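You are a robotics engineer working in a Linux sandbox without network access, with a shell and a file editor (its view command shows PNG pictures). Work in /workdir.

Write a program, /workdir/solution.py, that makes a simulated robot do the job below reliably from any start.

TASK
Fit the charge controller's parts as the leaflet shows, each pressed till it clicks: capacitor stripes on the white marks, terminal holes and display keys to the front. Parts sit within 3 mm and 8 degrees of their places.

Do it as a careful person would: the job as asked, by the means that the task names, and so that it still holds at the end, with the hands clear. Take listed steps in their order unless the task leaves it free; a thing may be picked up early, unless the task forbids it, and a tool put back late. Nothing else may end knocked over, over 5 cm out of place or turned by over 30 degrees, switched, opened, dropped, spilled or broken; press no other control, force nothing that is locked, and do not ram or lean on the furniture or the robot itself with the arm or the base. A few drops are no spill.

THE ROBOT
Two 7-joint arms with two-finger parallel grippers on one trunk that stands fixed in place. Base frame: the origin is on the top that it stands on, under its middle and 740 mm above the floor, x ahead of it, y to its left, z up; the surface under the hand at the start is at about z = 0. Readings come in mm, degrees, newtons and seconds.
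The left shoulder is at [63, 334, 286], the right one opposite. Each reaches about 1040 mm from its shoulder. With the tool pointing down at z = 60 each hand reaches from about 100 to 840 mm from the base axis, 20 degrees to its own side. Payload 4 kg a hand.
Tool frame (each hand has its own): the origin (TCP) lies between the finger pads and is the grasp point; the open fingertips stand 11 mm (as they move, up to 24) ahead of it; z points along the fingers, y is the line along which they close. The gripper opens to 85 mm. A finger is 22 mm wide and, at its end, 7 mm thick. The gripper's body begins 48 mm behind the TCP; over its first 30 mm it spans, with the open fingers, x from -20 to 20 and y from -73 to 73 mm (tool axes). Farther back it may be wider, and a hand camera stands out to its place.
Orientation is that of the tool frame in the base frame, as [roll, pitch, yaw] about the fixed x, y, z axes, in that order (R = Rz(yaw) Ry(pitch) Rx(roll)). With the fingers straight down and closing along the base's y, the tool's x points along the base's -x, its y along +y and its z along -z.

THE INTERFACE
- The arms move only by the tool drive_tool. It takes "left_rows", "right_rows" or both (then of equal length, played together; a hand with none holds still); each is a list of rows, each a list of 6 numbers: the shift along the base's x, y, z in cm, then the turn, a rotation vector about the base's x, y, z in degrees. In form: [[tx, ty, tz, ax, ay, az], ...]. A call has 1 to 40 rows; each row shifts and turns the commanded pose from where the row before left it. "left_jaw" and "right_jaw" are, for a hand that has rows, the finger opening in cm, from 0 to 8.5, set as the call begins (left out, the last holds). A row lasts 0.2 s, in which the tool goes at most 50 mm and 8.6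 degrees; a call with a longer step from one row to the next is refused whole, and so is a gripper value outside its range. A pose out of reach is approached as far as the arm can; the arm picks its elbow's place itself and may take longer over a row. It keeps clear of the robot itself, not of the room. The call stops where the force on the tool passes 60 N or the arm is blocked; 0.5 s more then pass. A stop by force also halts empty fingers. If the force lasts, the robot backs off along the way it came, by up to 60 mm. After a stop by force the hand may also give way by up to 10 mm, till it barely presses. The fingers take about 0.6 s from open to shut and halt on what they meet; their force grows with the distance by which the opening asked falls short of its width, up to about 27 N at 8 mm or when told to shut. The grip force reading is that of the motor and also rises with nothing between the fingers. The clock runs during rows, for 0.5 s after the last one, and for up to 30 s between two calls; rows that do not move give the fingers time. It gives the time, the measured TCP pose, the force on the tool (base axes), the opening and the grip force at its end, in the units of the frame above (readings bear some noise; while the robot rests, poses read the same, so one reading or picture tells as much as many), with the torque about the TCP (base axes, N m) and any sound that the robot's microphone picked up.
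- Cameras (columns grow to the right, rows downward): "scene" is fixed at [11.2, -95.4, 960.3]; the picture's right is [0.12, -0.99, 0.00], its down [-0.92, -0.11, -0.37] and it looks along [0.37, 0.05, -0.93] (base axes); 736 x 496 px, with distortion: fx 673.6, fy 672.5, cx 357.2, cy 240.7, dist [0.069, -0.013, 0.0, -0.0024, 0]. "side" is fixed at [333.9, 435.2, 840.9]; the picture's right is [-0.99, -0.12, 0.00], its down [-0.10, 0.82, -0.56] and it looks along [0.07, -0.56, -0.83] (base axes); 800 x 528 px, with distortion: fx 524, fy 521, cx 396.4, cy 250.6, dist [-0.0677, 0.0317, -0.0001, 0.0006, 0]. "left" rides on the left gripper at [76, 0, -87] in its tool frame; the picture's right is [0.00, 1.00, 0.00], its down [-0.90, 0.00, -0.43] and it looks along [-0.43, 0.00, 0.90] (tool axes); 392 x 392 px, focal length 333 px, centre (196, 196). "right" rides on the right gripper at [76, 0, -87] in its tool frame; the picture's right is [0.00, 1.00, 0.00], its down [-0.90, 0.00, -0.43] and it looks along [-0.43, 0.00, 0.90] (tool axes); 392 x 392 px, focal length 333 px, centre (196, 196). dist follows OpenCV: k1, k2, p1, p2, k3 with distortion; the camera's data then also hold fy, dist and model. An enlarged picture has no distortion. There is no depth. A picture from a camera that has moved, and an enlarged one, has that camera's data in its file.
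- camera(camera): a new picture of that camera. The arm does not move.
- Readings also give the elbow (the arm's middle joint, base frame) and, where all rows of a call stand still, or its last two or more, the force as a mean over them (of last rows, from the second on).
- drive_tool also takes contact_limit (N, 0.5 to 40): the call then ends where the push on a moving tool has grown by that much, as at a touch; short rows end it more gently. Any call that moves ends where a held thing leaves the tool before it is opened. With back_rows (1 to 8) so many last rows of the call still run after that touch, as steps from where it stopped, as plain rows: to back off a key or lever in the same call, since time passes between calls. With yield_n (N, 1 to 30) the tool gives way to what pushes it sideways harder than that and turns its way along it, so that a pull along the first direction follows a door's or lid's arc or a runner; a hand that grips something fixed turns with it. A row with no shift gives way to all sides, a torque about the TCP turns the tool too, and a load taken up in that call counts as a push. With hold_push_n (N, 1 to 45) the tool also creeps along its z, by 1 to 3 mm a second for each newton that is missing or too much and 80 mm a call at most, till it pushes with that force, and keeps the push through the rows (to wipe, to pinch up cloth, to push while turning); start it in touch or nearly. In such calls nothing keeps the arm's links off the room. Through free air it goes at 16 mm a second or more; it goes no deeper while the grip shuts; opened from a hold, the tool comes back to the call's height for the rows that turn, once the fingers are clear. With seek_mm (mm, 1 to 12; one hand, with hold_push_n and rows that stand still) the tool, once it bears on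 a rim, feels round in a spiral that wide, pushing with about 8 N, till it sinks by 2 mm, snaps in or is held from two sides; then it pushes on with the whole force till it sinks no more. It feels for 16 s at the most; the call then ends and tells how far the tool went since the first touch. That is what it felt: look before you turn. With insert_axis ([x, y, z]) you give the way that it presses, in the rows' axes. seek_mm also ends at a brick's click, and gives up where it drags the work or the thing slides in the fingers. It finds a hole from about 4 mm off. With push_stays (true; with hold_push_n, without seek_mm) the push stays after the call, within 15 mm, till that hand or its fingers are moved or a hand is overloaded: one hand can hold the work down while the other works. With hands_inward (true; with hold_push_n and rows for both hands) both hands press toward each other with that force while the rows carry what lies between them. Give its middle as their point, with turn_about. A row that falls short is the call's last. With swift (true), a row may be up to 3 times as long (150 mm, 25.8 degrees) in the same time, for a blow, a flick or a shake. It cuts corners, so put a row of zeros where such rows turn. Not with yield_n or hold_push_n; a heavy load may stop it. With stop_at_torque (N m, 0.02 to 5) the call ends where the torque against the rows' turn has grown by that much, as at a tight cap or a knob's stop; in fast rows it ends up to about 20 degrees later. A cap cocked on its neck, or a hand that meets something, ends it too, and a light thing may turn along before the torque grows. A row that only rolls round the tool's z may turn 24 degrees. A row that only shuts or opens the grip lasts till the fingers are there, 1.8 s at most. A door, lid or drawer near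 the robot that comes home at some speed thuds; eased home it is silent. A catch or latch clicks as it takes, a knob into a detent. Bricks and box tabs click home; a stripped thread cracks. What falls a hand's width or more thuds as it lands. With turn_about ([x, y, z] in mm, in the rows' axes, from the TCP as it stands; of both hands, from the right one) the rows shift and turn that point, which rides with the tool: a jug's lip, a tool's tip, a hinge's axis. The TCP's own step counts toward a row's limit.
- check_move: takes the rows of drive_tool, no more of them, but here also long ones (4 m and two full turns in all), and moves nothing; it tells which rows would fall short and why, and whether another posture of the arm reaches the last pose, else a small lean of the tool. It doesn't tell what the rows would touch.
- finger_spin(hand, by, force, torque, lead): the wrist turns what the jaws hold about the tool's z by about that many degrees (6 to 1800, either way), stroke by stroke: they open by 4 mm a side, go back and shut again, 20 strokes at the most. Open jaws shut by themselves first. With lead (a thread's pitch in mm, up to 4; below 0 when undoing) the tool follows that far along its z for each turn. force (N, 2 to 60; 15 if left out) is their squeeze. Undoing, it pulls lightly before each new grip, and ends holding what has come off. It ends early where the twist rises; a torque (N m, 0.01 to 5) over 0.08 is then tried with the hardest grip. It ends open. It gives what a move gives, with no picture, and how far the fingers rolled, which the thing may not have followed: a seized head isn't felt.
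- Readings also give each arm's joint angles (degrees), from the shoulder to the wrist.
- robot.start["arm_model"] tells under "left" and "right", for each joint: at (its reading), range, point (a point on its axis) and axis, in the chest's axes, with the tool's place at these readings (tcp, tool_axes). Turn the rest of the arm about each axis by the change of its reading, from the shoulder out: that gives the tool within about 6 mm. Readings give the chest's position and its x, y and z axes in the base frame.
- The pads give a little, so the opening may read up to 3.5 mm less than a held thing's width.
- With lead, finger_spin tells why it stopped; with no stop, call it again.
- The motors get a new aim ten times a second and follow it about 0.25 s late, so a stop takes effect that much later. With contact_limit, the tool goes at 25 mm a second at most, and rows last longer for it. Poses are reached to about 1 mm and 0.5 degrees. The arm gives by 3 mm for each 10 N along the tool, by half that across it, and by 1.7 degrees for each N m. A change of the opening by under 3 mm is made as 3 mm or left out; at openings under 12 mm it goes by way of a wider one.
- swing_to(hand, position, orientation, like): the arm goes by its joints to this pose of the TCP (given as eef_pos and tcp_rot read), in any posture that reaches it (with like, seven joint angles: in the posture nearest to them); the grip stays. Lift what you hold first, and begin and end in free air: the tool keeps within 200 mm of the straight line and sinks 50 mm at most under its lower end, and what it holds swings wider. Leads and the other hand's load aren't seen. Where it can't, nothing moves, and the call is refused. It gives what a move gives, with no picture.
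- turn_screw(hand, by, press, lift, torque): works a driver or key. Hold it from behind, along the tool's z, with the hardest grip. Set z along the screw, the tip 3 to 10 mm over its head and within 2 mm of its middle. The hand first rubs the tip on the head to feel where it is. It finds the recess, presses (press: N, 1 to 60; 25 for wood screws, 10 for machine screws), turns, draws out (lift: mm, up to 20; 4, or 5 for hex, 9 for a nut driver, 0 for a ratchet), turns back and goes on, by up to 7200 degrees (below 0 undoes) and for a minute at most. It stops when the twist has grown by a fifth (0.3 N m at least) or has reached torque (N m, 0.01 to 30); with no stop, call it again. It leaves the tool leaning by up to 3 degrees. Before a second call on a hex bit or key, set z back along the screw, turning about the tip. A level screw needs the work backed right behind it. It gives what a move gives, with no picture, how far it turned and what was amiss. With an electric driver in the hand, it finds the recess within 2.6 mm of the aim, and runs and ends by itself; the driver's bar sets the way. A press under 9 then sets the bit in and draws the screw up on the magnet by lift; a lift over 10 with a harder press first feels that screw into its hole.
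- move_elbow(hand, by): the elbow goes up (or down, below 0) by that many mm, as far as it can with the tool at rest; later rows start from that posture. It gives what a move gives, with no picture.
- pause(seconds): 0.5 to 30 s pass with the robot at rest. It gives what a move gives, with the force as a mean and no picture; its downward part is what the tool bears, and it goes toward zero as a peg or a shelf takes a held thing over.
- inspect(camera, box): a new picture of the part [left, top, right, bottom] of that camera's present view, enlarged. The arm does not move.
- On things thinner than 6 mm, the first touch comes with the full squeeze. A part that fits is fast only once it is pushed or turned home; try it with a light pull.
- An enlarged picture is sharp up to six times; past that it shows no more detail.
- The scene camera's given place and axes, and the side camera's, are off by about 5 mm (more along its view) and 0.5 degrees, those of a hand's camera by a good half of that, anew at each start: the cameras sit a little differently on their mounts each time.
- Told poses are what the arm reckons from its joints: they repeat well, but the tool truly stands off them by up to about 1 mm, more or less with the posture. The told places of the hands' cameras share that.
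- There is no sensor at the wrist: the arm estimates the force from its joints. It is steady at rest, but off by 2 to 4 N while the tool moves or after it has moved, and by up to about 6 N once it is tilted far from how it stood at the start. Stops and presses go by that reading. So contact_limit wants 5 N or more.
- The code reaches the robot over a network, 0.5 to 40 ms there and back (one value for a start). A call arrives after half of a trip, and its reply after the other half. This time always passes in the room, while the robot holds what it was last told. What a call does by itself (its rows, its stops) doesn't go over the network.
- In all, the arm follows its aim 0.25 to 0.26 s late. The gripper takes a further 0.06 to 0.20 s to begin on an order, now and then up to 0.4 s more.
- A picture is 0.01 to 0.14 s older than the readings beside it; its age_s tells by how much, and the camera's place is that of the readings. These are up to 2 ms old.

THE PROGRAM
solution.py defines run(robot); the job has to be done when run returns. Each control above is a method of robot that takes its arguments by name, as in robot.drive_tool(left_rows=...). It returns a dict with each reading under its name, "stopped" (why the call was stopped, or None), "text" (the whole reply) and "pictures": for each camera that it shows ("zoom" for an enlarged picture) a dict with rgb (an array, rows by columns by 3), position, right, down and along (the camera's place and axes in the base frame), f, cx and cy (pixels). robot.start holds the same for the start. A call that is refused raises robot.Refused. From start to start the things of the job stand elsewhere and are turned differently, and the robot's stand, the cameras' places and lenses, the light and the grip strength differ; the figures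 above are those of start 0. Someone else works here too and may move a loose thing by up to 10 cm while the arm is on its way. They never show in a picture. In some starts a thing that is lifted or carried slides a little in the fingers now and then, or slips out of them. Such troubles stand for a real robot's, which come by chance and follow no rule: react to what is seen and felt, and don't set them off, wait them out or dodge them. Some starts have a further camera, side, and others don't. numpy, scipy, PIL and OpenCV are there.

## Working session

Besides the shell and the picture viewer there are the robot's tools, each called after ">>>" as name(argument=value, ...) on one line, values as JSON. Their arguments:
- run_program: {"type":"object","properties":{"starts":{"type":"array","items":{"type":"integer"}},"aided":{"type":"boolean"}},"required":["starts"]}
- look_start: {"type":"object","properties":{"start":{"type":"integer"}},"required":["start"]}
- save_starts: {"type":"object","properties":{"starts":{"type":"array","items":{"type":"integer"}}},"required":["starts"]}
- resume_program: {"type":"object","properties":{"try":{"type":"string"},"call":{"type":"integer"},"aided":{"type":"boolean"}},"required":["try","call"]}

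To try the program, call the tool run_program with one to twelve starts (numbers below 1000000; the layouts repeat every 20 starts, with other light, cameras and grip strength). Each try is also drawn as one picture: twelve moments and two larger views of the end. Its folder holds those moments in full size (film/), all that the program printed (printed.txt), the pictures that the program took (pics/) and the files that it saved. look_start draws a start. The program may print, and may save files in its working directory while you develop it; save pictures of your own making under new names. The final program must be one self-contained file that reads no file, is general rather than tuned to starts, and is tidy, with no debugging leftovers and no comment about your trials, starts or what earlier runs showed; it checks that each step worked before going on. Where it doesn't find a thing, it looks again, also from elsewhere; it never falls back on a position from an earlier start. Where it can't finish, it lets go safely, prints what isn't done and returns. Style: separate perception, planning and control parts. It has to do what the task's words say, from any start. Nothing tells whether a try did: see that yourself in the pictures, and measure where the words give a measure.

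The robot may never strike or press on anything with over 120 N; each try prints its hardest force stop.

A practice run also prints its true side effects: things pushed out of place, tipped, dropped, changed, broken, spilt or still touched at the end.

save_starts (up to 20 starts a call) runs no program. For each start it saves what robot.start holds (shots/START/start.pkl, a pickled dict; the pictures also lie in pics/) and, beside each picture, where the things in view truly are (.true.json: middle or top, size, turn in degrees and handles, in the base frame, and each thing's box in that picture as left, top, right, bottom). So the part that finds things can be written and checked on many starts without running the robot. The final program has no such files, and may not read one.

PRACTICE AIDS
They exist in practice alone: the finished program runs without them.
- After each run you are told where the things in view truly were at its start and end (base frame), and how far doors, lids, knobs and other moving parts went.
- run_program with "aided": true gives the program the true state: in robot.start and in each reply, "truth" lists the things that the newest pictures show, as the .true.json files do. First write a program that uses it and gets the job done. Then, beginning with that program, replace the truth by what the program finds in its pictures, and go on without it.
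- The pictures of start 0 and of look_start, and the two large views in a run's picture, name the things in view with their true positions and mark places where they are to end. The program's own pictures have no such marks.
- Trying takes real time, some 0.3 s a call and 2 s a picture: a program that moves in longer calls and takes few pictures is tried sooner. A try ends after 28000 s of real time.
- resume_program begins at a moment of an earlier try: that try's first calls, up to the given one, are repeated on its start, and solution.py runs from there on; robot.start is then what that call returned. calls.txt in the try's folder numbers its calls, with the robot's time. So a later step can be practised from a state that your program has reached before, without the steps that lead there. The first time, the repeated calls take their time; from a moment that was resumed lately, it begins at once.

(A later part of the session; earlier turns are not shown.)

```bash
cd /workdir; cat src/33_calib.py src/33_ground.py src/33_loose.py src/34_bench.py
```

```text
def calibrate(views, board):
    """Finds how a hand's camera truly sits on its mount, from pictures of the board in several postures.

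    Gives the camera's correction, the board's pose and the least support of any picture.
    """
    fits = []
    for view in views:
        _, guess = search(view, [(BOARD, np.eye(4))], board[:3, 3], 20.0, heading(board) + np.arange(-3, 3.1, 1.5), 1.5)
        fits.append(fit_pose([view], BOARD, guess, (8, 8, 8, 1, 1, 2), reaches=(3.0, 2.0, 1.0, 0.5)))
    start = shift(*fits[0].pose[:2, 3], BOARD_HEIGHT) @ turn(z=heading(fits[0].pose))

    def misfit(values):
        correction, pose = nudge(values[:6]), start @ nudge(values[6:])
        rows = [values / (3, 3, 5, 0.3, 0.3, 0.3, 20, 20, 0.7, 0.05, 0.05, 5)]
        for view, fit in zip(views, fits):
            seen = view.told @ correction @ inverse(view.pose) @ fit.pose
            rows.append(offset(pose, seen) / (0.25, 0.25, 0.25, 0.12, 0.12, 0.05))
        return np.concatenate(rows)

    values = least_squares(misfit, np.zeros(12), loss="soft_l1", f_scale=2.0).x
    return nudge(values[:6]), start @ nudge(values[6:]), min(fit.support for fit in fits)



def disc(radius):
    return cv2.getStructuringElement(cv2.MORPH_ELLIPSE, (2 * int(radius) + 1,) * 2)


def is_table(colours):
    """Which colours have the hue of the table, in light or in shade."""
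    red, green, blue = np.moveaxis(colours + 3, -1, 0)
    return (red < 0.3 * (green + blue)) & (np.abs(np.log(blue / green)) < 0.3) & (green > 15)


MAP_CORNER, MAP_SIZE = np.array([-100, -800]), np.array([1000, 1600])


class Ground:
    """Where the pictures have shown bare table. Anything else that isn't part of the job is in the way."""

    CELL, LOW, SLOPE = 5, 55.0, 2.0

    def __init__(self):
        x, y = np.meshgrid(*(np.arange(0, size, self.CELL) + self.CELL / 2 for size in MAP_SIZE))
        self.grid = np.stack([x + MAP_CORNER[0], y + MAP_CORNER[1], np.zeros_like(x)], axis=-1)
        self.bare = np.zeros(x.shape, bool)

    def note(self, view):
        pixels = view.project(self.grid)
        self.bare |= view.inside(pixels) & is_table(view.sample(pixels))

    def is_bare(self, places):
        x, y = np.moveaxis(np.clip(places[..., :2] - MAP_CORNER, 0, MAP_SIZE - 1) // self.CELL, -1, 0).astype(int)
        return self.bare[y, x]

    def heights(self, known):
        """For each cell, how high a strange thing may stand there: narrow ones are taken as low, wide ones to lean back."""
        free = cv2.morphologyEx(self.bare.astype(np.uint8), cv2.MORPH_OPEN, disc(1))
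        for shape, pose in known:
            corners = (carry(pose, shape.corners) - self.grid[0, 0])[:, :2] / self.CELL
            hull = cv2.convexHull(np.round(corners).astype(np.int32))
            cv2.fillConvexPoly(free, hull, 1)
            cv2.polylines(free, [hull], True, 1, 5)
        low, wide = (cv2.morphologyEx(1 - free, cv2.MORPH_OPEN, disc(radius)) for radius in (2, 8))
        ahead = self.grid[..., 0] - MAP_CORNER[0]
        depth = ahead - np.maximum.accumulate(ahead * (1 - wide), axis=1)
        return (low * self.LOW + depth * self.SLOPE).astype(np.float32)


def affinity(colours, others):
    """How alike colours are, from 0 to 1. Light and shade count little."""
    first, second = ((each + 10) @ OPPONENT for each in (colours, others))
    hue = first[..., 1:] / first[..., :1] - second[..., 1:] / second[..., :1]
    return 1 / (1 + 36 * dot(hue, hue) + 1.4 * np.log(first[..., 0] / second[..., 0]) ** 2)


def grain(colours):
    """A picture's edges as vectors of twice their angle, so that light on dark counts as dark on light."""
    smooth = likeness(colours)
    right, down = (cv2.Sobel(smooth, -1, *order, scale=1 / 8) for order in ((1, 0), (0, 1)))
    power = dot(right, right) + dot(down, down) + 4.0
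    return np.dstack([dot(right, right) - dot(down, down), 2 * dot(right, down)]) / power[..., None]


def facing(point, eye):
    """The frame at a point whose z axis goes to the eye."""
    sight = unit(eye - point)
    return shift(*point) @ turn(*unit(np.cross(UP, sight)) * np.degrees(np.arccos(sight[2])))


class Album:
    """How a kind of part looks from all sides: its edges, and where it shows each of its colours."""

    EYE, BACKDROP, CHANCE = 200 * UP, (255, 0, 255), 0.2

    def __init__(self, kind):
        self.kind, corners = kind, kind.shape.corners
        self.middle = (corners.min(axis=0) + corners.max(axis=0)) / 2
        self.radius = length(corners - self.middle).max()
        self.cell = max(1.0, self.radius / 16)
        self.half = int(self.radius / self.cell) + 3
        self.palette = np.unique(kind.shape.colours, axis=0)
        pictures, poses = [], []
        for tilt in np.arange(0, 181, 22.5):
            for roll in np.linspace(0, 360, max(4 * round(4 * np.sin(np.radians(tilt))), 1), endpoint=False):
                pose = turn(x=tilt) @ turn(z=roll)
                layers = self.portrait(pose)
                for angle in range(0, 360, 10):
                    warp = cv2.getRotationMatrix2D((2 * self.half,) * 2, -angle, 1.0) / 2
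                    picture = cv2.warpAffine(layers, warp, (2 * self.half + 1,) * 2, flags=cv2.INTER_NEAREST)
                    picture[..., :2] = picture[..., :2] @ turn(z=2 * angle)[:2, :2].T
                    pictures.append(picture)
                    poses.append(turn(z=angle) @ pose)
        self.pictures, self.poses = np.array(pictures), np.array(poses)
        self.colour = self.palette[self.pictures[..., 2:].sum(axis=(0, 1, 2)).argmax()]
        self.dues = 0.3 * (self.pictures[..., :2] ** 2).sum(axis=(1, 2, 3))

    def plane(self, margin):
        return level_grid(np.zeros(3), (self.half + margin + 0.1) * self.cell, self.cell / 2)

    def portrait(self, pose):
        """The part's edges and the patches of its colours, seen from above when it is turned to that pose."""
        plane, scene = self.plane(0), Scene([(self.kind.shape, pose @ shift(*-self.middle))])
        _, number, normal = scene.cast(self.EYE, unit(plane - self.EYE).reshape(-1, 3))
        paints = np.where(number[:, None] < 0, self.BACKDROP, scene.colours[number]).reshape(plane.shape)
        shading = (0.9 + normal @ (0.1, 0.15, 0.1)).reshape(*plane.shape[:2], 1)
        patches = [(paints == paint).all(axis=2) for paint in self.palette]
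        return cv2.GaussianBlur(np.dstack([grain(paints * shading), *patches]).astype(np.float32), (0, 0), 1.0)

    def match(self, view, frame, known, reach):
        """How well a view agrees with each picture, at each shift of up to `reach` cells in a frame's plane."""
        plane = carry(frame, self.plane(reach))
        colours = flattened(view, plane, self.cell / 2)
        behind = known.paint(view.eye, unit(plane - view.eye).reshape(-1, 3))[0].reshape(plane.shape)
        usual = np.maximum(affinity(colours, behind), self.CHANCE)
        odds = [0.15 * np.tanh(np.log(affinity(colours, paint) / usual)) for paint in self.palette]
        layers = cv2.GaussianBlur(np.dstack([grain(colours), *odds]).astype(np.float32), (0, 0), 1.5)[::2, ::2]
        windows = np.lib.stride_tricks.sliding_window_view(layers, self.pictures.shape[1:])
        scores = self.pictures.reshape(len(self.poses), -1) @ windows.reshape((2 * reach + 1) ** 2, -1).T
        return (scores - self.dues[:, None]).reshape(-1, 2 * reach + 1, 2 * reach + 1)

    def spot(self, view, ray, known, reach):
        """The best agreement near a line of sight, and where the part's middle would then be."""
        distance = min(known.cast(view.eye, ray[None])[0][0], view.eye[2] / -ray[2])
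        frame = facing(view.eye + ray * (distance - 10), view.eye)
        scores = self.match(view, frame, known, reach).max(axis=0)
        row, column = np.array(np.unravel_index(scores.argmax(), scores.shape)) - reach
        return scores.max(), carry(frame, (column * self.cell, row * self.cell, 0))

    def guesses(self, views, point, known, count=3):
        """The poses near a point, in different attitudes, that agree best with all the views together."""
        reach, steps = int(16 / self.cell), lattice((-8, 8), (-8, 8), (-14, 16), 1.2 * self.cell)
        frames = [facing(point, view.eye) for view in views]
        poses, total = frames[0] @ self.poses, 0.0
        for view, frame in zip(views, frames):
            own, seen = (Rotation.from_matrix(each[:, :3, :3]).as_quat() for each in (self.poses, inverse(frame) @ poses))
            column, row = np.clip(np.round(steps @ frame[:3, :2] / self.cell).astype(int) + reach, 0, 2 * reach).T
            total += self.match(view, frame, known, reach)[np.abs(seen @ own.T).argmax(axis=1)][:, row, column]
        chosen, axes = [], [2] if self.kind.round else [0, 1, 2]
        for index in np.argsort(-total.max(axis=1))[:400]:
            pose = shift(*steps[total[index].argmax()]) @ poses[index] @ shift(*-self.middle)
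            new = all(np.abs(np.diag(inverse(pose) @ other)[axes]).min() < 0.87 for other in chosen)
            if new and len(chosen) < count and not known.buries(self.kind.shape, pose):
                chosen.append(pose)
        return chosen


def sightings(view, album, bench, fingers, near):
    """The places where a hand's picture may show a part that isn't accounted for, the likeliest first."""
    known = Scene([fingers, *bench.things()])
    pixels = np.dstack(np.meshgrid(*(np.arange(0, size, 2.0) for size in view.size)))
    rays, colours = view.rays(pixels), view.sample(pixels)
    behind, things = (np.array(rows) for rows in zip(*(known.paint(view.eye, row) for row in rays)))
    places = view.eye - rays * (view.eye[2] / rays[..., 2:])
    familiar = (things > 0) | bench.ground.is_bare(places)
    colours *= np.median(behind[familiar].sum(axis=1) / (colours[familiar].sum(axis=1) + 1))
    hue = affinity(colours, 0.9 * album.colour)
    odd_colours = np.maximum(hue - np.maximum(affinity(colours, behind), album.CHANCE), 0)
    odd_edges = np.maximum(length(grain(colours)) - cv2.dilate(length(grain(behind)), disc(1)), 0)
    beyond = (places[..., 0] < 50) | (np.abs(places[..., :2]) > BENCH_EDGES).any(axis=2)
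    hidden = cv2.dilate((things == 0).astype(np.uint8), disc(6)) | beyond
    evidence = (odd_colours + hue * odd_edges) * np.where(familiar, 1, 0.2) * (1 - hidden)
    blur = album.radius / 8 * view.focal[0] / view.eye[2]
    evidence = cv2.GaussianBlur(evidence, (0, 0), blur) / (1 + (length(places - near) / 120) ** 2)
    peaks = np.argwhere((evidence == cv2.dilate(evidence, disc(3 * blur))) & (evidence > 0.003))
    peaks = sorted(map(tuple, peaks), key=lambda peak: -evidence[peak])[:12]
    spots = [(evidence[peak], *album.spot(view, rays[peak], known, 8)) for peak in peaks]
    return [point for _, _, point in sorted(spots, key=lambda spot: -spot[0] * max(spot[1], 10))]


def resemblance(views, shape, pose, others):
    """How well a shape at that pose agrees with the pictures.

    Gives the agreement of its pattern of light and dark, that of its colours,
    and that of the colours which would be there without it.
    """
    corners, scenes, results = carry(pose, shape.corners), (Scene([(shape, pose), *others]), Scene(others)), []
    middle = corners.mean(axis=0)
    for view in views:
        plane = carry(facing(middle, view.eye), level_grid(np.zeros(3), length(corners - middle).max(), 0.5))
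        (painted, things), (bare, _) = (scene.paint(view.eye, unit(plane - view.eye).reshape(-1, 3)) for scene in scenes)
        own = cv2.erode((things == 0).reshape(plane.shape[:2]).astype(np.uint8), disc(1)) > 0
        picture, painted, bare = flattened(view, plane, 0.5), painted.reshape(plane.shape), bare.reshape(plane.shape)
        if own.sum() > 50:
            model, seen = (tones - tones.mean(axis=0) for tones in (likeness(each)[own] for each in (painted, picture)))
            power = (dot(model, model).mean() + 9) * (dot(seen, seen).mean() + 9)
            results.append((dot(model, seen).mean() / np.sqrt(power),
                            *(affinity(each, picture)[own].mean() for each in (painted, bare))))
    return np.mean(results or [(0, 0, 0)], axis=0)


def find_loose(views, album, point, others, sites):
    """The pose of a part that lies near a point in any attitude, or stands in one of the sites there.

    Gives first how credible that is, from 0 to about 1. The first view is the one from above.
    """
    kind, known, middle = album.kind, Scene(others), shift(z=album.kind.size[2] / 2)

    def best(guesses):
        fits = [fit_pose(views, kind.shape, guess, (3, 3, 3, 8, 8, 8), others, (2.5, 1.5, 1.0, 0.5)) for guess in guesses]
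        return max(fits, key=lambda fit: fit.support + 0.5 * resemblance(views, kind.shape, fit.pose, others)[0] -
                   known.buries(kind.shape, fit.pose))

    def turned(pose, turns):
        return [pose @ middle @ each @ inverse(middle) for each in turns]

    _, point = album.spot(views[0], unit(point - views[0].eye), known, 5)
    guesses = album.guesses(views, point, known)
    guesses += [site.pose for site in sites if length((site.pose[:3, 3] - point)[:2]) < 15]
    if not guesses:
        return 0.0, None
    fit = best(guesses)
    if fit.support < 0.7:
        fit = best(turned(fit.pose, [turn(*axis) for axis in np.r_[[(0, 0, 0)], np.eye(3), -np.eye(3)] * 10]))
    rolls = np.arange(0, kind.period, 30 if kind.round else 180)
    fit = best(turned(fit.pose, [turn(x=flip) @ turn(z=roll) for flip in (0, 180) for roll in rolls]))
    pattern, colouring, usual = resemblance(views, kind.shape, fit.pose, others)
    whole = sum(Outline(view, kind.shape, fit.pose, Scene([(kind.shape, fit.pose)])).expected.sum() for view in views)
    note("loose", kind.middle(fit.pose), lean(fit.pose), heading(fit.pose), fit.support, fit.extent / whole, pattern, colouring, usual)
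    coloured = colouring > max(0.2, usual + 0.6 - fit.support * 1.1)
    alike = fit.extent > 0.5 * whole and pattern > (0.15 if coloured else 0.6)
    sunk = carry(fit.pose, kind.shape.corners)[:, 2].min() < -3.5 or known.buries(kind.shape, fit.pose)
    credit = fit.support * min(fit.extent / max(whole, 1.0) + 0.2, 1.0) + 0.5 * pattern
    return (credit if alike and not sunk else 0.0), fit.pose


@dataclass(eq=False)
class Fixture:
    """The board or a tray, with the arm on whose side it stands."""
    name: str
    shape: Shape
    side: str
    pose: np.ndarray


@dataclass(eq=False)
class Site:
    """A seat on the board or a slot in a tray."""
    fixture: Fixture
    place: np.ndarray

    @property
    def pose(self):
        return self.fixture.pose @ self.place

    def turns(self, period):
        return [Site(self.fixture, self.place @ turn(z=angle)) for angle in range(0, 360, period)]


@dataclass(eq=False)
class Part:
    """A part, the slot that it came in and its seat. It stands in a site, is loose at a pose, or is to be sought."""
    kind: Kind
    slot: Site
    seat: Site
    site: Site = None
    loose: np.ndarray = None
    trail: tuple = ()
    clicked: bool = False
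    misses: tuple = ()

    @property
    def pose(self):
        return self.site.pose if self.site else self.loose

    @property
    def last(self):
        return self.trail[-1]

    @property
    def seated(self):
        return self.site is not None and self.site.fixture is self.seat.fixture

    @property
    def fitted(self):
        return self.seated and self.clicked

    def lose(self, last):
        self.site, self.loose, self.trail = None, None, (*self.trail, last)

    def settle(self, pose):
        """Notes where it was seen: in its seat, in its slot, or loose."""
        self.site, self.loose = None, pose
        plain = self.kind.round and self.kind.period < 360
        for site in self.seat.turns(self.kind.period) + self.slot.turns(180):
            x, y, z, *_, roll = offset(site.pose, pose)
            if np.hypot(x, y) < 2 and z < self.kind.lead - 1.2 and lean(pose) < 8 and (plain or abs(roll) < 8):
                self.site = site
        self.clicked &= self.seated and pose[2, 3] < self.seat.pose[2, 3] + 1.5


class Bench:
    """What is known of the board, the trays and the parts."""

    def __init__(self):
        self.board = Fixture("board", BOARD, "left", None)
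        self.trays = [Fixture(f"{side} tray", tray_shape(packing), side, None)
                      for side, packing in zip(("left", "right"), PACKING)]
        slots = [(kind, Site(tray, shift(x, y) @ turn(z=angle)))
                 for tray, packing in zip(self.trays, PACKING) for kind, x, y, angle in packing]
        self.parts = []
        for kind, place in LEAFLET:
            _, slot = slots.pop([packed for packed, _ in slots].index(kind))
            self.parts.append(Part(kind, slot, Site(self.board, shift(*place)), slot))
        self.ground = Ground()

    def contents(self, fixture):
        """A fixture and the parts that stand in it, in its own frame."""
        return [(fixture.shape, np.eye(4))] + [(part.kind.shape, part.site.place) for part in self.parts
                                               if part.site and part.site.fixture is fixture]

    def vacancies(self, kind):
        """The empty slots that suit a kind's pins, each both ways round."""
        taken = [part.site.pose[:3, 3] for part in self.parts if part.site]
        slots = [part.slot for part in self.parts
                 if part.kind.feet[0] > kind.feet[0] - 0.1 and abs(part.kind.feet[1] - kind.feet[1]) < 0.1]
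        return [site for slot in slots for site in slot.turns(180)
                if all(length(slot.pose[:3, 3] - place) > 5 for place in taken)]

    def sites_for(self, part):
        """The sites in which a part may stand, each in all the ways that it fits."""
        return part.seat.turns(part.kind.period) + self.vacancies(part.kind)

    def things(self, *but):
        """Each shape on the bench with its pose, leaving out some."""
        return ([(each.shape, each.pose) for each in (self.board, *self.trays) if each not in but] +
                [(part.kind.shape, part.pose) for part in self.parts if part not in but and part.pose is not None])


def find_fixture(view, contents, middle, radius, headings):
    """A fixture's pose in a hand's picture, from its own edges and those of the parts in it."""
    _, guess = locate(view, contents, middle, radius, headings)
    whole = Shape([replace(solid, pose=pose @ solid.pose) for shape, pose in contents for solid in shape.solids], 2.0)
    guess = best_trial([view], whole, guess, trials(guess, span(4, 1), span(4, 1), 0, 0, 0, span(2, 1)), [], 0.7)
    return fit_pose([view], whole, guess, (3, 3, 0.1, 0.05, 0.05, 2), reaches=(2.0, 1.0, 0.7))


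def find_again(view, fixture, others):
    """A fixture's pose in a picture from just over it, if it has hardly moved."""
    near = trials(fixture.pose, span(3, 0.6), span(3, 0.6), 0, 0, 0, 0)
    start = best_trial([view], fixture.shape, fixture.pose, near, others)
    return fit_pose([view], fixture.shape, start, (1, 1, 1, 0.03, 0.03, 0.1), others, (1.5, 0.7, 0.5))


def likelier(plain, bold, margin=0.08):
    """Of two fits the first, unless the second is clearly better."""
    return bold if bold.support > plain.support + margin else plain


def find_near(views, kind, guess, others, reach, rise=0.3):
    """A part that lies as `guess` has it, but for a shift by `reach`, a little turn, and `rise` in its height."""
    swivel = 0.5 if kind.round and abs(guess[2, 2]) > 0.98 else 3.0
    spread = (3, 3, rise, 0.01, 0.01, swivel)
    near = trials(guess, span(reach, 0.8), span(reach, 0.8), 0, 0, 0, span(swivel, 3))
    starts = guess, best_trial(views[-1:], kind.shape, guess, near, others)
    return likelier(*(fit_pose(views, kind.shape, start, spread, others) for start in starts), margin=0.0)


def stripe_roll(view, pose, others):
    """How far an upright capacitor is turned from that pose, by the stripe on its rim; 0 if that doesn't show."""
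    angles = np.arange(-180, 180)
    radial = -np.c_[np.cos(np.radians(angles)), np.sin(np.radians(angles)), np.zeros(360)]
    rim = carry(pose, np.multiply.outer((7.3, 7.7, 8.1), radial) + CAPACITOR.size[2] * UP)
    red, _, blue = np.median(view.sample(view.project(rim)), axis=0).T
    pallor = (red + 12) / (blue + 40)
    seen = Scene(others).cast(view.eye, unit(rim[1] - view.eye))[0] > length(rim[1] - view.eye)
    navy, white = np.percentile(pallor * seen, (50, 90))
    bright = np.clip((pallor - navy) / max(white - navy, 0.01) - 0.5, -0.25, 0.25) * seen
    scores = uniform_filter1d(bright, 69, mode="wrap") - 1e-4 * np.abs(angles)
    if white < 1.2 * navy or scores.max() < 0.1:
        return 0.0
    aside = wrapped(angles - angles[scores.argmax()])
    return angles[scores.argmax()] + aside[(bright > 0) & (np.abs(aside) < 45)].mean()


def find_slid(view, kind, expected, others):
    """An upright part between the fingers, which may have slid along the vertical."""
    slid = best_trial([view], kind.shape, expected, trials(expected, 0, 0, np.arange(-9, 4, 0.3), 0, 0, 0), others, 0.3)
    return likelier(*(fit_pose([view], kind.shape, start, (0.03, 0.03, play, 0.05, 0.05, 0.05), others, (0.7, 0.5))
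                      for start, play in ((expected, 0.3), (slid, 1.0))))


def find_held(view, kind, held, others):
    """A part that was at `held` in the tool's frame. A capacitor may also have rolled."""
    fit = find_slid(view, kind, view.tool @ held, others)
    roll = stripe_roll(view, fit.pose, others) if kind is CAPACITOR else 0
    return find_slid(view, kind, view.tool @ held @ turn(z=roll), others) if abs(roll) > 3 else fit


def find_proud(view, kind, seat, others):
    """A part that stands in its seat, though perhaps not home."""
    proud = best_trial([view], kind.shape, seat, trials(seat, 0, 0, np.arange(0, kind.lead + 1, 0.4), 0, 0, 0), others)
    return likelier(*(fit_pose([view], kind.shape, start, (0.15, 0.15, 0.2, 0.1, 0.1, 0.1), others) for start in (seat, proud)))
```

```bash
cd /workdir; cat src/40_plan.py src/41_kin.py
```

```text
# ==========================================================================
# Planning
# ==========================================================================

def tool_pose(position, angle, pitch=0.0):
    """Fingers down, the tool's x (the camera's side) towards `angle`; at a pitch of 25 the camera looks straight down."""
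    return shift(*position) @ turn(z=angle) @ turn(x=180) @ turn(y=pitch)


def looking_at(point, distance, angle, pitch=0.0):
    """The tool's pose at which its camera has `point` in the middle of the picture."""
    camera = tool_pose((0, 0, 0), angle, pitch) @ CAMERA_MOUNT
    return tool_pose(np.asarray(point) - carry(camera, (0, 0, distance)), angle, pitch)


def path(start, end, step):
    """Poses along the straight way from one to the other."""
    way = offset(start, end)
    count = int(np.ceil(max(length(way[:3]) / step, length(way[3:]) / 8.0, 1)))
    return [start @ nudge(way * part / count) for part in range(1, count + 1)]


def raised(pose, height):
    """The pose, lifted to that height if it is lower."""
    return shift(z=max(height - pose[2, 3], 0.0)) @ pose


REST = {"left": tool_pose((300, 320, 220), 270), "right": tool_pose((300, -350, 220), 270)}
RAISED = {"left": tool_pose((412, 329, 660), 360, 40), "right": tool_pose((412, -329, 660), 360, 40)}
CALIBRATION_LOOKS = ((260, 270, 25), (210, 270, -5), (240, 360, 10), (210, 450, 0), (260, 450, 25))
REVIEW_LOOK = (240, 270, 0)
TRAVEL_HEIGHT, SAFE_HEIGHT = 125.0, 340.0
OPEN_AIR = (250, -330, 0), (430, 330, 760)
PITCHES = range(-30, 71, 5)

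# Where on the bench each fixture is sought, at which headings, and the steps from there to further viewpoints.
REGIONS = {"board": ((330, -50, BOARD_HEIGHT), np.arange(-150, -29, 7.5)),
           "left tray": ((330, 190, TRAY_HEIGHT), np.arange(-180, 1, 7.5)),
           "right tray": ((330, -290, TRAY_HEIGHT), np.arange(-180, 1, 7.5))}
SEARCH_STEPS = ((0, 0, 0), (100, 0, 0), (-100, 0, 0), (0, 90, 0), (0, -90, 0))

# The rounds of the search for a lost part: how credible a find must be, and how many sightings are followed up near
# its last known place and in each picture of the rest of the bench.
HUNTS = ((0.7, 3, 2), (0.58, 12, 5))

# Where a part that meets a rim is tried, across and along the line on which the fingers close.
FEELERS = ((0, 0), (1.1, 0), (-1.1, 0), (0, 0.7), (0, -0.7), (2.2, 0), (-2.2, 0))

# The small loop in which it is stirred there, under a light push.
STIR = [(0.6 * np.cos(angle), 0.4 * np.sin(angle)) for angle in np.radians(np.arange(0, 721, 60))] + [(0, 0)]


def beside(tool, across, along):
    """A pose of the tool, shifted level across and along the line on which the fingers close."""
    return shift(*np.cross(tool[:3, 1], UP) * across + tool[:3, 1] * along) @ tool


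def hunting_order(last, near, far):
    """Where to look for a lost part, at which headings of the hand, and how many sightings to follow up there."""
    places = sorted((np.array([x, y, 0.0]) for x in (190, 340, 500) for y in (210, -50, -310)),
                    key=lambda place: length(place - last))
    for middles, count in (([last], near), (places, far)):
        for middle, angles in product(middles, ((270, 315), (405, 450))):
            yield middle, angles, count


def side_of(place):
    return "left" if place[1] > -60 else "right"


def overview(point, arm, angles=(270, 315, 360, 405, 450)):
    """A pose from which an arm's camera looks down on the point and a good way round it."""
    poses = [looking_at(point, 340, angle, pitch) for pitch in (20, 5) for angle in angles]
    return min(poses, key=lambda pose: arm.posture(pose)[0] + 0.3 * lean(pose))


def squeezed(kind, held):
    """A part's pose in the tool's frame once the pads have centred it and laid it flat."""
    middle, line = kind.middle(held), held[1, :3]
    if kind.round and abs(line[2]) < 0.72:
        face = unit(line * (1, 1, 0))
    else:
        face = np.sign(line) * (np.abs(line) == np.abs(line).max())
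    swing = np.cross(held[:3, :3] @ unit(face), (0, 1, 0))
    return shift(*middle * (1, 0, 1)) @ turn(*unit(swing) * np.degrees(np.arcsin(length(swing)))) @ shift(*-middle) @ held

def bends(matrix):
    """The two sets of turns about z, y and z that make up a rotation."""
    bend = np.degrees(np.arccos(np.clip(matrix[2, 2], -1, 1)))
    first = np.degrees(np.arctan2(matrix[1, 2], matrix[0, 2]))
    last = heading(inverse(turn(z=first) @ turn(y=bend)) @ matrix)
    return np.array([first, bend, last]), wrapped(np.array([first + 180, -bend, last + 180]))


class Kinematics:
    """An arm's joints: where they put the tool, and which posture suits a pose of the tool.

    Postures to which the robot has found no way are barred.
    """

    MARGINS = np.array([30, 15, 30, 2.5, 30, 10, 20])
    SHOULDER_ROOM = 168.0

    def __init__(self, model, chest):
        self.angles, self.ranges = np.array(model["at"]), np.array(model["range"])
        self.points, self.axes = np.array(model["point"]) + chest, np.array(model["axis"])
        self.tool = shift(*np.array(model["tcp"]) + chest)
        self.tool[:3, :3] = np.array(model["tool_axes"]).T
        links = self.links(np.zeros(7))
        joints = [carry(links[i], self.points[i]) for i in (1, 3, 5)] + [self.pose(np.zeros(7))[:3, 3]]
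        self.shoulder, (self.upper, self.fore, self.hand) = joints[0], length(np.diff(joints, axis=0))
        self.senses = np.array([np.sign((link[:3, :3] @ axis).sum()) for link, axis in zip(links, self.axes)])
        self.barred = []

    def links(self, angles):
        links = [np.eye(4)]
        for point, axis, change in zip(self.points, self.axes, angles - self.angles):
            links.append(links[-1] @ shift(*point) @ turn(*axis * change) @ shift(*-point))
        return links

    def pose(self, angles):
        return self.links(angles)[7] @ self.tool

    def outboard(self, elbow, wrist, tool):
        """How far the arm stands out over the bench's far edge or its sides, where walls may be."""
        hand = carry(tool, [CAMERA_MOUNT[:3, 3], (0, 55, -50), (0, -55, -50), (0, 0, 0)])
        radii = np.array([75, 60, 40, 20, 20, 25])
        return (np.abs(np.r_[[elbow, wrist], hand][:, :2]) + radii[:, None] - BENCH_EDGES).max()

    def stays_in(self, start, end):
        """Whether the arm keeps over the bench as the joints go from one posture to the other."""
        excess = []
        for share in np.linspace(0, 1, 9):
            links = self.links(start + (end - start) * share)
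            excess.append(self.outboard(*(carry(links[i], self.points[i]) for i in (3, 5)), links[7] @ self.tool))
        return max(excess) < max(excess[0], 0.0) + 8

    def is_cramped(self, elbow, wrist, tool):
        """Whether the arm would come too near the trunk or its own shoulder, or reach too far across the trunk."""
        hand = carry(tool, [CAMERA_MOUNT[:3, 3] * 0.5, CAMERA_MOUNT[:3, 3], (0, 0, 0), (0, 0, -100)])
        ahead, out = (np.array([elbow, wrist, hand[0]])[:, :2] * (1, np.sign(self.shoulder[1]))).T
        return (out[0] < 15 or out[1] < -240 or ((ahead[1:] < (140, 130)) & (out[1:] < 200)).any() or
                length(hand - self.shoulder).min() < self.SHOULDER_ROOM)

    def solve(self, tool, swivel):
        """The strain and the joint angles for a tool pose, the elbow turned by `swivel` from its highest place."""
        wrist = carry(tool, (0, 0, -self.hand))
        reach, way = length(wrist - self.shoulder), unit(wrist - self.shoulder)
        along = (reach ** 2 + self.upper ** 2 - self.fore ** 2) / (2 * reach)
        if reach > self.upper + self.fore - 8 or along >= self.upper:
            return np.inf, None
        hinge = turn(*way * swivel)[:3, :3] @ unit(np.cross(UP, way))
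        upper = (way * along + np.cross(way, hinge) * np.sqrt(self.upper ** 2 - along ** 2)) / self.upper
        elbow = self.shoulder + upper * self.upper
        outboard = self.outboard(elbow, wrist, tool)
        if outboard > 0 or self.is_cramped(elbow, wrist, tool):
            return np.inf, None
        frame = np.eye(4)
        frame[:3, :3] = np.c_[np.cross(hinge, upper), hinge, upper]
        fold = np.degrees(np.arccos(np.clip(upper @ unit(wrist - elbow), -1, 1)))
        first = min(bends(frame), key=lambda a: abs(a[0]) + abs(a[2]))
        last = min(bends(inverse(frame @ turn(y=fold)) @ tool @ turn(z=180)), key=lambda a: abs(a[0]) + 90 * (a[1] < 0))
        angles = np.r_[first, fold, last] * self.senses
        if (np.abs(angles - self.ranges.mean(axis=1)) > np.ptp(self.ranges, axis=1) / 2 - self.MARGINS).any():
            return np.inf, None
        if any(np.abs(angles - other).max() < 10 for other in self.barred):
            return np.inf, None
        strain = (swivel / 25) ** 2 + ((angles[[2, 4, 6]] / (90, 90, 120)) ** 2).sum()
        return strain + (max(outboard + 30, 0) / 10) ** 2, angles

    def posture(self, *tools):
        """The least strain with which the arm takes all these poses, and its joint angles for the first."""
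        best = np.inf, None
        for swivel in sorted(span(45, 15), key=abs):
            if (swivel / 25) ** 2 < best[0] and self.solve(tools[-1], swivel)[0] < best[0]:
                strains, angles = zip(*(self.solve(tool, swivel) for tool in tools))
                if max(strains) < best[0]:
                    best = max(strains), angles[0]
        return best

    def bulge(self, start, end):
        """How far the tool leaves the straight line as the joints go from one posture to the other; 1 is harmless."""
        places = np.array([self.pose(start + (end - start) * share)[:3, 3] for share in np.linspace(0, 1, 9)])
        gone = (places - places[0])[:, :2]
        along = np.clip(gone @ gone[-1] / max(gone[-1] @ gone[-1], 1.0), 0, 1)
        aside = length(gone - np.outer(along, gone[-1])).max()
        dip = min(places[0, 2], places[-1, 2]) - places[:, 2].min()
        return max(aside / 35, dip / 15)

    def aloft(self, angles):
        """The pose and the joint angles at which the arm, bent like that, is lifted well up from its shoulder."""
        for lift in range(0, 41, 5):
            lifted = angles - lift * self.senses * np.eye(7)[1]
            if self.pose(lifted)[2, 3] > SAFE_HEIGHT - 20:
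                break
        return self.pose(lifted), lifted

    def waypoints(self, start, end, share):
        """Poses with their joint angles, that share of the way: on the straight line, and where the joints lead.

        The farther a pose lies off the line, the higher it is, for tall things may stand there.
        """
        angles = start + (end - start) * share
        swung = self.pose(angles)
        place = raised(self.pose(start) * (1 - share) + self.pose(end) * share, TRAVEL_HEIGHT + 15)[:3, 3]
        straight = shift(*place - swung[:3, 3]) @ swung
        _, posture = self.posture(straight)
        if posture is not None and length(posture - angles) < min(0.6 * length(start - angles), 90):
            yield straight, posture
        yield raised(swung, min(place[2] + length((swung[:3, 3] - place)[:2]), SAFE_HEIGHT)), angles
```

```bash
cd /workdir; cat src/42_grasp.py
```

```text
class Relief:
    """How high the things on the bench stand, with a margin round each. One part may be left out."""

    def __init__(self, bench, but=None):
        cells = np.zeros(MAP_SIZE[::-1], np.float32)
        hulls = [carry(pose, hull) for shape, pose in bench.things(but) for hull in shape.hulls]
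        for hull in sorted(hulls, key=lambda points: points[:, 2].max()):
            outline = cv2.convexHull(np.round((hull[:, :2] - MAP_CORNER) * 16).astype(np.int32))
            cv2.fillConvexPoly(cells, outline, max(float(hull[:, 2].max()), 0.0), shift=4)
        strange = cv2.resize(bench.ground.heights(bench.things()), tuple(MAP_SIZE), interpolation=cv2.INTER_NEAREST)
        self.cells = np.maximum(cv2.dilate(cells, disc(1)), strange)

    def heights(self, points):
        x, y = np.clip(np.round(points[..., :2] - MAP_CORNER).astype(int), 0, MAP_SIZE - 1).T
        return self.cells[y, x].T

    def clearance(self, points):
        return float((points[:, 2] - self.heights(points)).min())

    def rested(self, shape, pose):
        """A fitted pose, lifted out of the surface under it if it has sunk in a little."""
        depth = -self.clearance(carry(pose, shape.corners))
        return shift(z=depth if 0 < depth < 2 else 0.0) @ pose

    def admits(self, tool, width, opening):
        """Whether the hand touches nothing at that pose, while its fingers go between these two openings."""
        return self.clearance(carry(tool, hand_points(round(width), round(opening)))) > 0.3

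    def clearings(self, middle):
        """Places on open table round a point; those that are near and have most room about them are first."""
        room = cv2.distanceTransform((self.cells <= 0).astype(np.uint8), cv2.DIST_L2, 5)
        places = lattice((-150, 150), (-300, 330), (0, 0), 34)[::2] + middle * (1, 1, 0)
        x, y = np.clip(np.round(places[:, :2] - MAP_CORNER).astype(int), 0, MAP_SIZE - 1).T
        order = np.argsort(0.05 * length(places - middle) - np.minimum(room[y, x], 75))
        return places[order[room[y, x][order] > 33]]


@lru_cache(maxsize=None)
def hand_points(width, opening):
    """Points that fill the hand, in the tool's frame, while its fingers go between these two openings."""
    tip, inner, outer = fingertip(width), width / 2, opening / 2
    knuckle = np.linspace((0, outer + 36, tip - 48), (0, 68, -52), 6)[:, None] + lattice((-14, 14), (-10, 0), (0, 0), 8)[::2]
    finger = np.concatenate([lattice((-11, 11), (inner, outer + 7), (tip - 37, tip), 3),
                             lattice((-8, 8), (outer + 7, outer + 14), (tip - 37, tip - 9), 4),
                             lattice((-20, 20), (inner, outer + 36), (-60, tip - 40), 8), *knuckle])
    radial = np.array([turn(z=angle)[:3, 0] for angle in range(0, 360, 15)])
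    wrist = 55 * radial[:, None] + np.outer(np.arange(-85, -350, -12), UP)
    return np.concatenate([finger, finger * (1, -1, 1), *wrist, lattice((-20, 20), (-70, 70), (-90, -52), 12),
                           lattice((-40, 40), (-40, 40), (-90, -78), 16), lattice((40, 105), (-24, 24), (-125, -75), 10)])


def viewpoints(point, relief, arm, count):
    """Poses from which an arm's camera sees a point: from above first, then aslant from different sides."""
    options = []
    for angle, pitch in product(range(0, 360, 45), (25, 10, -10, 55)):
        tool = looking_at(point, 180, angle, pitch)
        sight = (tool @ CAMERA_MOUNT)[:3, 2]
        tool = shift(*sight * min((TRAVEL_HEIGHT - tool[2, 3]) / sight[2], 0.0)) @ tool
        strain, angles = arm.posture(tool)
        if strain < 30 and relief.admits(tool, 85, 85):
            options.append((tool, sight, strain, angles))
    chosen = []

    def merit(option):
        _, sight, strain, angles = option
        if not chosen:
            return -2 * length(sight + UP) - 0.03 * strain
        apart = min(length(sight - other[1]) for other in chosen)
        return apart - 0.01 * strain - 0.0005 * np.abs(angles - chosen[-1][3]).max()

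    while options and len(chosen) < count:
        chosen.append(options.pop(int(np.argmax([merit(option) for option in options]))))
    return [option[0] for option in chosen]


@dataclass
class Grasp:
    """A way to hold a part.

    tool: its pose in the part's frame as the fingers close. held: the part's
    pose in the tool's frame once they have. width: of the part between the
    pads. extent: of all of it along that line. true: the squeeze hardly turns
    it. firm: it also bears a press. slack: how far the width may turn out otherwise.
    """
    tool: np.ndarray
    held: np.ndarray
    width: float
    extent: float
    true: bool = False
    firm: bool = False
    cost: float = 0.0
    slack: float = 3.0


def closing_lines(kind, pose):
    """The directions in a part's frame, level enough as it lies, along which fingers can grip it; with their costs."""
    if not kind.round:
        lines = [(np.eye(3)[0], 0.0)] if kind is DISPLAY else [(np.eye(3)[0], 6.0), (np.eye(3)[1], 0.0)]
    elif abs(pose[2, 2]) > 0.98:
        lines = [(turn(z=angle)[:3, 1], abs(angle) / 45) for angle in range(-75, 91, 15)]
    else:
        lines = [(unit(np.cross(pose[2, :3], UP)), 0.0)]
    return [(line, cost) for line, cost in lines + [(UP, 30.0)] if abs(pose[2, :3] @ line) < 0.72]


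def flanks(kind, held):
    """What the pads meet of a part at that pose in the tool's frame.

    Gives the places (x, z) on a 1 mm grid, and for each pad how far the part
    stands out there and whether it is flat to the pad.
    """
    corners = carry(held, kind.shape.corners)
    x, z = np.meshgrid(*(np.arange(corners[:, axis].min() + 0.4, corners[:, axis].max(), 1.0) for axis in (0, 2)))
    places, scene, sides = np.c_[x.ravel(), z.ravel()], Scene([(kind.shape, held)]), []
    for side in (1, -1):
        eyes = np.insert(places, 1, 100 * side, axis=1)
        distance, _, normals = scene.cast(eyes, np.tile((0.0, -side, 0.0), (len(eyes), 1)))
        sides.append((100 - distance, normals[:, 1] * side > 0.96))
    hit = np.isfinite(sides[0][0])
    return places[hit], np.array([out[hit] for out, _ in sides]), np.array([flat[hit] for _, flat in sides])


def grasps(kind, pose):
    """The ways to take a part as it lies, the best first. What stands round it is not considered."""
    middle, upright = kind.middle(pose), lean(pose) < 4
    lowest = pose[2, 3] + kind.tips if upright else carry(pose, kind.shape.corners)[:, 2].min() + 1.2
    alongs, heights = np.reshape(np.meshgrid(span(18, 1.5), lowest - middle[2] + np.array([0, 1, 2, 4, 7, 10, 14])), (2, -1))
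    found = []
    for (line, price), sense in product(closing_lines(kind, pose), (1, -1)):
        way = pose[:3, :3] @ line * sense
        frame = tool_pose(middle, np.degrees(np.arctan2(way[0], -way[1])))
        lying = inverse(frame) @ pose
        level = squeezed(kind, lying)
        places, outs, flats = flanks(kind, level)
        extent = 2 * np.abs(carry(lying, kind.shape.corners)[:, 1]).max()
        for pitch in PITCHES:
            axes = turn(y=pitch)[:3, :3][::2, ::2]
            ends = np.c_[alongs, -heights - 11 * abs(axes[0, 1])]
            across, ahead = np.moveaxis((places - ends[:, None]) @ axes, -1, 0)
            under = (np.abs(across) < 11.5) & (ahead < 0.5)
            outermost = np.where(under[:, None], outs, -99.0).max(axis=2)
            touch = flats & (outs > outermost[..., None] - 0.6) & ((np.abs(across) < 10.5) & (ahead < -0.5))[:, None]
            areas, deep = touch.sum(axis=2), (touch & (ahead < -2.3)[:, None]).any(axis=2)
            for index in np.flatnonzero((deep & (areas >= 8)).all(axis=1) & (np.abs(np.diff(outermost)[:, 0]) < 1.5)):
                area, width = areas[index].min(), outermost[index].sum()
                centres = touch[index] @ places / areas[index, :, None]
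                if length(centres[0] - centres[1]) < 3:
                    tool = shift(ends[index, 0], 0, ends[index, 1]) @ turn(y=pitch) @ shift(z=-fingertip(width))
                    margin = np.abs(across[index] @ touch[index, 0] / areas[index, 0])
                    cost = (price + (pitch / 12) ** 2 + 150 / area + heights[index] - heights[0] +
                            (centres[0, 0] / 2) ** 2 + (margin / 4) ** 2 + (alongs[index] / 10) ** 2 + (way[2] * 10) ** 2)
                    true = abs(way[2]) < 0.15
                    found.append(Grasp(inverse(lying) @ tool, inverse(tool) @ level, width, extent,
                                       true, true and area >= 20 and abs(centres[0, 0]) < 5, cost))
    return sorted(found, key=lambda grasp: grasp.cost)


def pinches(kind, pose):
    """Rough ways to take a part across any of its sides, only to bring it into the open. The best are first."""
    points, centre = carry(pose, np.r_[kind.shape.corners, kind.shape.edges[:, 0]]), carry(pose, kind.shape.centre)
    found = []
    for angle, pitch, along, rise in product(range(0, 360, 15), (0, -15, 15, 30, 45), span(12, 4), (1.2, 3.5, 7, 11)):
        height = points[:, 2].min() + rise + 11 * abs(np.sin(np.radians(pitch)))
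        tips = tool_pose((*centre[:2], height), angle) @ shift(x=along) @ turn(y=pitch)
        local = carry(inverse(tips), points)
        under = local[(np.abs(local[:, 0]) < 11) & (local[:, 2] < -2.5)]
        if len(under) > 10 and np.ptp(under[:, 1]) > 4:
            ends = under[[under[:, 1].argmin(), under[:, 1].argmax()]]
            width = ends[1, 1] - ends[0, 1]
            tool = inverse(pose) @ tips @ shift(0, ends[:, 1].mean(), -fingertip(width))
            extent = 2 * np.abs(carry(inverse(tool), kind.shape.corners)[:, 1]).max()
            cost = width / 2 + rise + (pitch / 15) ** 2 + (along / 4) ** 2
            found.append(Grasp(tool, inverse(tool), width, extent, cost=cost, slack=max(0.5 * width, 3.0)))
    return sorted(found, key=lambda grasp: grasp.cost)


def grounded(kind, pose):
    """The pose in which a part, turned like that, stands on the table at the origin."""
    level = shift(*-kind.middle(pose)) @ pose
    return shift(z=-carry(level, kind.shape.corners)[:, 2].min()) @ level


def toppled(kind, pose):
    """How a part comes to rest when it is let go like that."""
    for step in np.geomspace(3, 0.1, 150):
        corners = (kind.shape.corners - kind.shape.centre) @ pose[:3, :3].T
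        pose = turn(*unit(np.cross(corners[corners[:, 2].argmin()], UP)) * step) @ pose
    return grounded(kind, pose)


def attitudes(kind, pose):
    """The ways to let a part go, as it lies or tipped, each with how it comes to rest. The gentlest are first."""
    lines = [unit(pose[:3, :3] @ line * (1, 1, 0)) for line, _ in closing_lines(kind, pose)[::3 if kind.round else 1]]
    tipped = [turn(*line * angle) @ pose for line in lines for angle in (90, -90, 75, -75, 60, -60)]
    pairs = [(grounded(kind, each), toppled(kind, each)) for each in (toppled(kind, pose), pose, *tipped)]
    return sorted(pairs, key=lambda pair: round(carry(pair[0] - pair[1], kind.shape.centre)[2]))


@dataclass
class Plan:
    """An arm, its grasp, how far it opens for it, and the pose to which it brings the part: in a site or on the table."""
    side: str
    grasp: Grasp
    opening: float
    goal: np.ndarray
    cost: float
    site: Site = None


def is_foreign(arm, place):
    """Whether a place lies well on the other arm's side."""
    return (place[1] + 60) * np.sign(arm.shoulder[1]) < -110


def before(tool):
    """The pose from which the hand looks at what it is going to take."""
    return raised(tool @ shift(z=-75), TRAVEL_HEIGHT)


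def is_steep(tool):
    """Whether the fingers point down enough, and close nearly level, for work on the bench."""
    pitch = np.degrees(np.arctan2(tool[2, 0], -tool[2, 2]))
    return abs(tool[2, 1]) < 0.2 and PITCHES[0] - 3 < pitch < PITCHES[-1] + 3


def spares_table(tool, width):
    """Whether the hand can work at that pose over bare table."""
    return is_steep(tool) and carry(tool, hand_points(round(width), round(width + 5)))[:, 2].min() > 0.3


def assorted(ways, serves):
    """Of the grasps that serve, the first for each direction of the hand."""
    chosen = {}
    for way in ways:
        direction = tuple(np.round(way.tool[:3, :3], 1).flat)
        if direction not in chosen and serves(way):
            chosen[direction] = way
    return list(chosen.values())


class Planner:
    """Finds the moves for one part, among the other things as they stand."""

    EASY, HARD = 12.0, 60.0
    GAPS = 12.0, 5.0, 2.5

    def __init__(self, bench, part, arms):
        self.bench, self.part, self.kind, self.arms = bench, part, part.kind, arms
        self.relief, self.strains, self.limit = Relief(bench, part), {}, self.HARD

    def strain(self, side, tool):
        """How hard it is for an arm to come to that pose from above; remembered for poses that are alike."""
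        key = side, *np.round(tool[:3, :3], 1).flat, *np.round(tool[:3, 3] / 25)
        if key not in self.strains:
            arm = self.arms[side]
            strain = arm.posture(before(tool), raised(tool, TRAVEL_HEIGHT), tool)[0]
            self.strains[key] = strain + 25 * is_foreign(arm, tool[:3, 3])
        return self.strains[key] if self.strains[key] < self.limit else np.inf

    def takers(self, pose, grasp, gap=GAPS[-1]):
        """The arms that can take the part at a pose with that grasp, opening so much wider than it is."""
        tool = pose @ grasp.tool
        room = self.relief.admits(tool, grasp.width, grasp.extent + gap)
        return {side for side in self.arms if room and self.strain(side, tool) < np.inf}

    def deliveries(self, grasp, goals):
        """The arms and goals to which a grasp can bring the part, with their costs."""
        for goal in goals:
            tool = goal @ inverse(grasp.held)
            if is_steep(tool) and self.relief.admits(tool, grasp.width, grasp.width + 5):
                for side in self.arms:
                    cost = self.strain(side, tool) + ((180 - lean(tool)) / 20) ** 2
                    if cost < self.limit:
                        yield side, goal, cost

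    def move(self, pose, ways, goals):
        """The easiest plan that takes the part at a pose in one of these ways to one of the goals, or None."""
        best = None
        for grasp in ways:
            if best and grasp.cost > best.cost - 2:
                break
            tool = pose @ grasp.tool
            gap = next((gap for gap in self.GAPS if self.relief.admits(tool, grasp.width, grasp.extent + gap)), None)
            for side, goal, cost in self.deliveries(grasp, goals if gap else ()):
                cost += grasp.cost + 12 / gap + self.strain(side, tool)
                if cost < (best.cost if best else np.inf):
                    best = Plan(side, grasp, grasp.extent + gap, goal, cost)
        return best

    @cached_property
    def spots(self):
        """For each place on open table, the poses there in all headings. Places where the part has lain come last."""
        places = sorted(self.relief.clearings(self.bench.board.pose[:3, 3]),
                        key=lambda place: sum(length((place - other)[:2]) < 25 for other in self.part.trail))
        return [[shift(*place) @ turn(z=angle) for angle in range(0, 360, 15)] for place in places]

    def lay_down(self, ways, release, suits=None):
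        """A plan that lets the part go in that attitude, at the best place that has a suitable spot; or None."""
        pose = self.part.pose
        ways = assorted(ways, lambda way: spares_table(release @ inverse(way.held), way.width) and self.takers(pose, way))
        plans = (self.move(pose, ways, [spot @ release for spot in spots if not suits or suits(spot)]) for spots in self.spots if ways)
        return next(filter(None, plans), None)

    def leads_on(self, rest, homes):
        """A test of spots: whether the part, resting there even a little askew, can be taken to one of `homes`."""
        onward = assorted(grasps(self.kind, rest), lambda way: way.true and any(self.deliveries(way, homes)))
        onward = [(way, {side for side, _, _ in self.deliveries(way, homes)}) for way in onward]
        return lambda spot: any(all(sides & self.takers(spot @ turn(z=error) @ rest, way, 5) for error in (0, -7, 7))
                                for way, sides in onward)

    def prepare(self, ways, homes):
        """A plan that lays the part down so that the next move can take it to one of `homes`, or None."""
        plans = (self.lay_down(ways, release, self.leads_on(rest, homes))
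                 for release, rest in attitudes(self.kind, self.part.pose) if lean(rest) < 105)
        return next(filter(None, plans), None)

    def turn_over(self, ways):
        """A plan that lays the part down elsewhere, as nearly upright as it will lie, or None."""
        pairs = sorted(attitudes(self.kind, self.part.pose), key=lambda pair: lean(pair[1]) // 40)
        return next(filter(None, (self.lay_down(ways, release) for release, _ in pairs)), None)

    def free(self):
        """A plan that gets the part out of a tight place as it lies, or None."""
        pose = self.part.pose
        return self.lay_down(self.untried(pinches(self.kind, pose)), grounded(self.kind, pose))

    def untried(self, ways):
        """The grasps that are not like one that has failed."""
        return [way for way in ways
                if all(length(offset(way.held, miss) / (2, 2, 2, 12, 12, 12)) > 1 for miss in self.part.misses)]

    def next_move(self):
        """The next move on the part's way to its seat, or None.

        A part that lies badly goes by way of a slot, or is first laid down
        elsewhere. Two easy moves are better than a hard one.
        """
        part = self.part
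        seats, slots = part.seat.turns(self.kind.period), self.bench.vacancies(self.kind)
        ways = self.untried(grasps(self.kind, part.pose))
        routes = (([way for way in ways if way.firm], seats),
                  ([way for way in ways if way.true and not part.site], slots),
                  ([way for way in ways if way.true], seats))
        for self.limit in (self.HARD,) if part.site else (self.EASY, self.HARD):
            for choice, sites in routes:
                plan = self.move(part.pose, choice, [site.pose for site in sites])
                if plan:
                    return replace(plan, site=min(sites, key=lambda site: length(offset(site.pose, plan.goal))))
            plan = self.prepare(ways, [site.pose for site in seats + slots])
            if plan:
                return plan
        return self.turn_over(ways) or self.free()

    def feelers(self, site, held, width):
        """How to try the part, held like that, at a site: turned as far as there is room, and then shifted."""
        rolls = [roll for roll in sorted(span(self.kind.roll, 10), key=abs)
                 if abs(roll) < 11 or self.relief.admits(site.pose @ turn(z=roll) @ inverse(held), width, width + 5)]
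        return [(roll, (0, 0)) for roll in rolls] + [(0, step) for step in FEELERS]

    def sites(self, plan):
        """A plan's site; and in case the buzzer has rolled, its slot, where there is room to turn it till it goes in."""
        slots = self.part.slot.turns(180) if self.kind is BUZZER and plan.site.fixture is self.bench.board else []
        strains = [self.arms[plan.side].posture(slot.pose @ inverse(plan.grasp.held))[0] for slot in slots]
        return [plan.site, slots[np.argmin(strains)]] if slots else [plan.site]

    def riddance(self, side, tool, held, width):
        """A pose in which an arm can lay down the part that it holds so: on open table, or else where it is."""
        grasp, pose = Grasp(inverse(held), held, width, width), tool @ held
        for (release, _), spots in product(attitudes(self.kind, pose), self.spots[:12]):
            options = [option for option in self.deliveries(grasp, spots @ release) if option[0] == side]
            _, goal, cost = min(options, key=lambda option: option[2], default=(side, None, np.inf))
            if cost < 2 * self.EASY:
                return goal
        return shift(z=-self.relief.clearance(carry(pose, self.kind.shape.corners))) @ pose

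    def press(self):
        """The side and the tool's pose for pressing on the part's top with shut fingers, or None."""
        top = carry(self.part.pose, (0, 0, self.kind.size[2] + fingertip(0)))
        tools = [tool_pose(top, heading(self.part.pose) + angle) for angle in range(0, 360, 45)]
        options = [(side, tool) for side in self.arms for tool in tools
                   if self.relief.admits(shift(z=-2) @ tool, 0, 0) and self.strain(side, tool) < np.inf]
        return min(options, key=lambda option: self.strain(*option), default=None)
```

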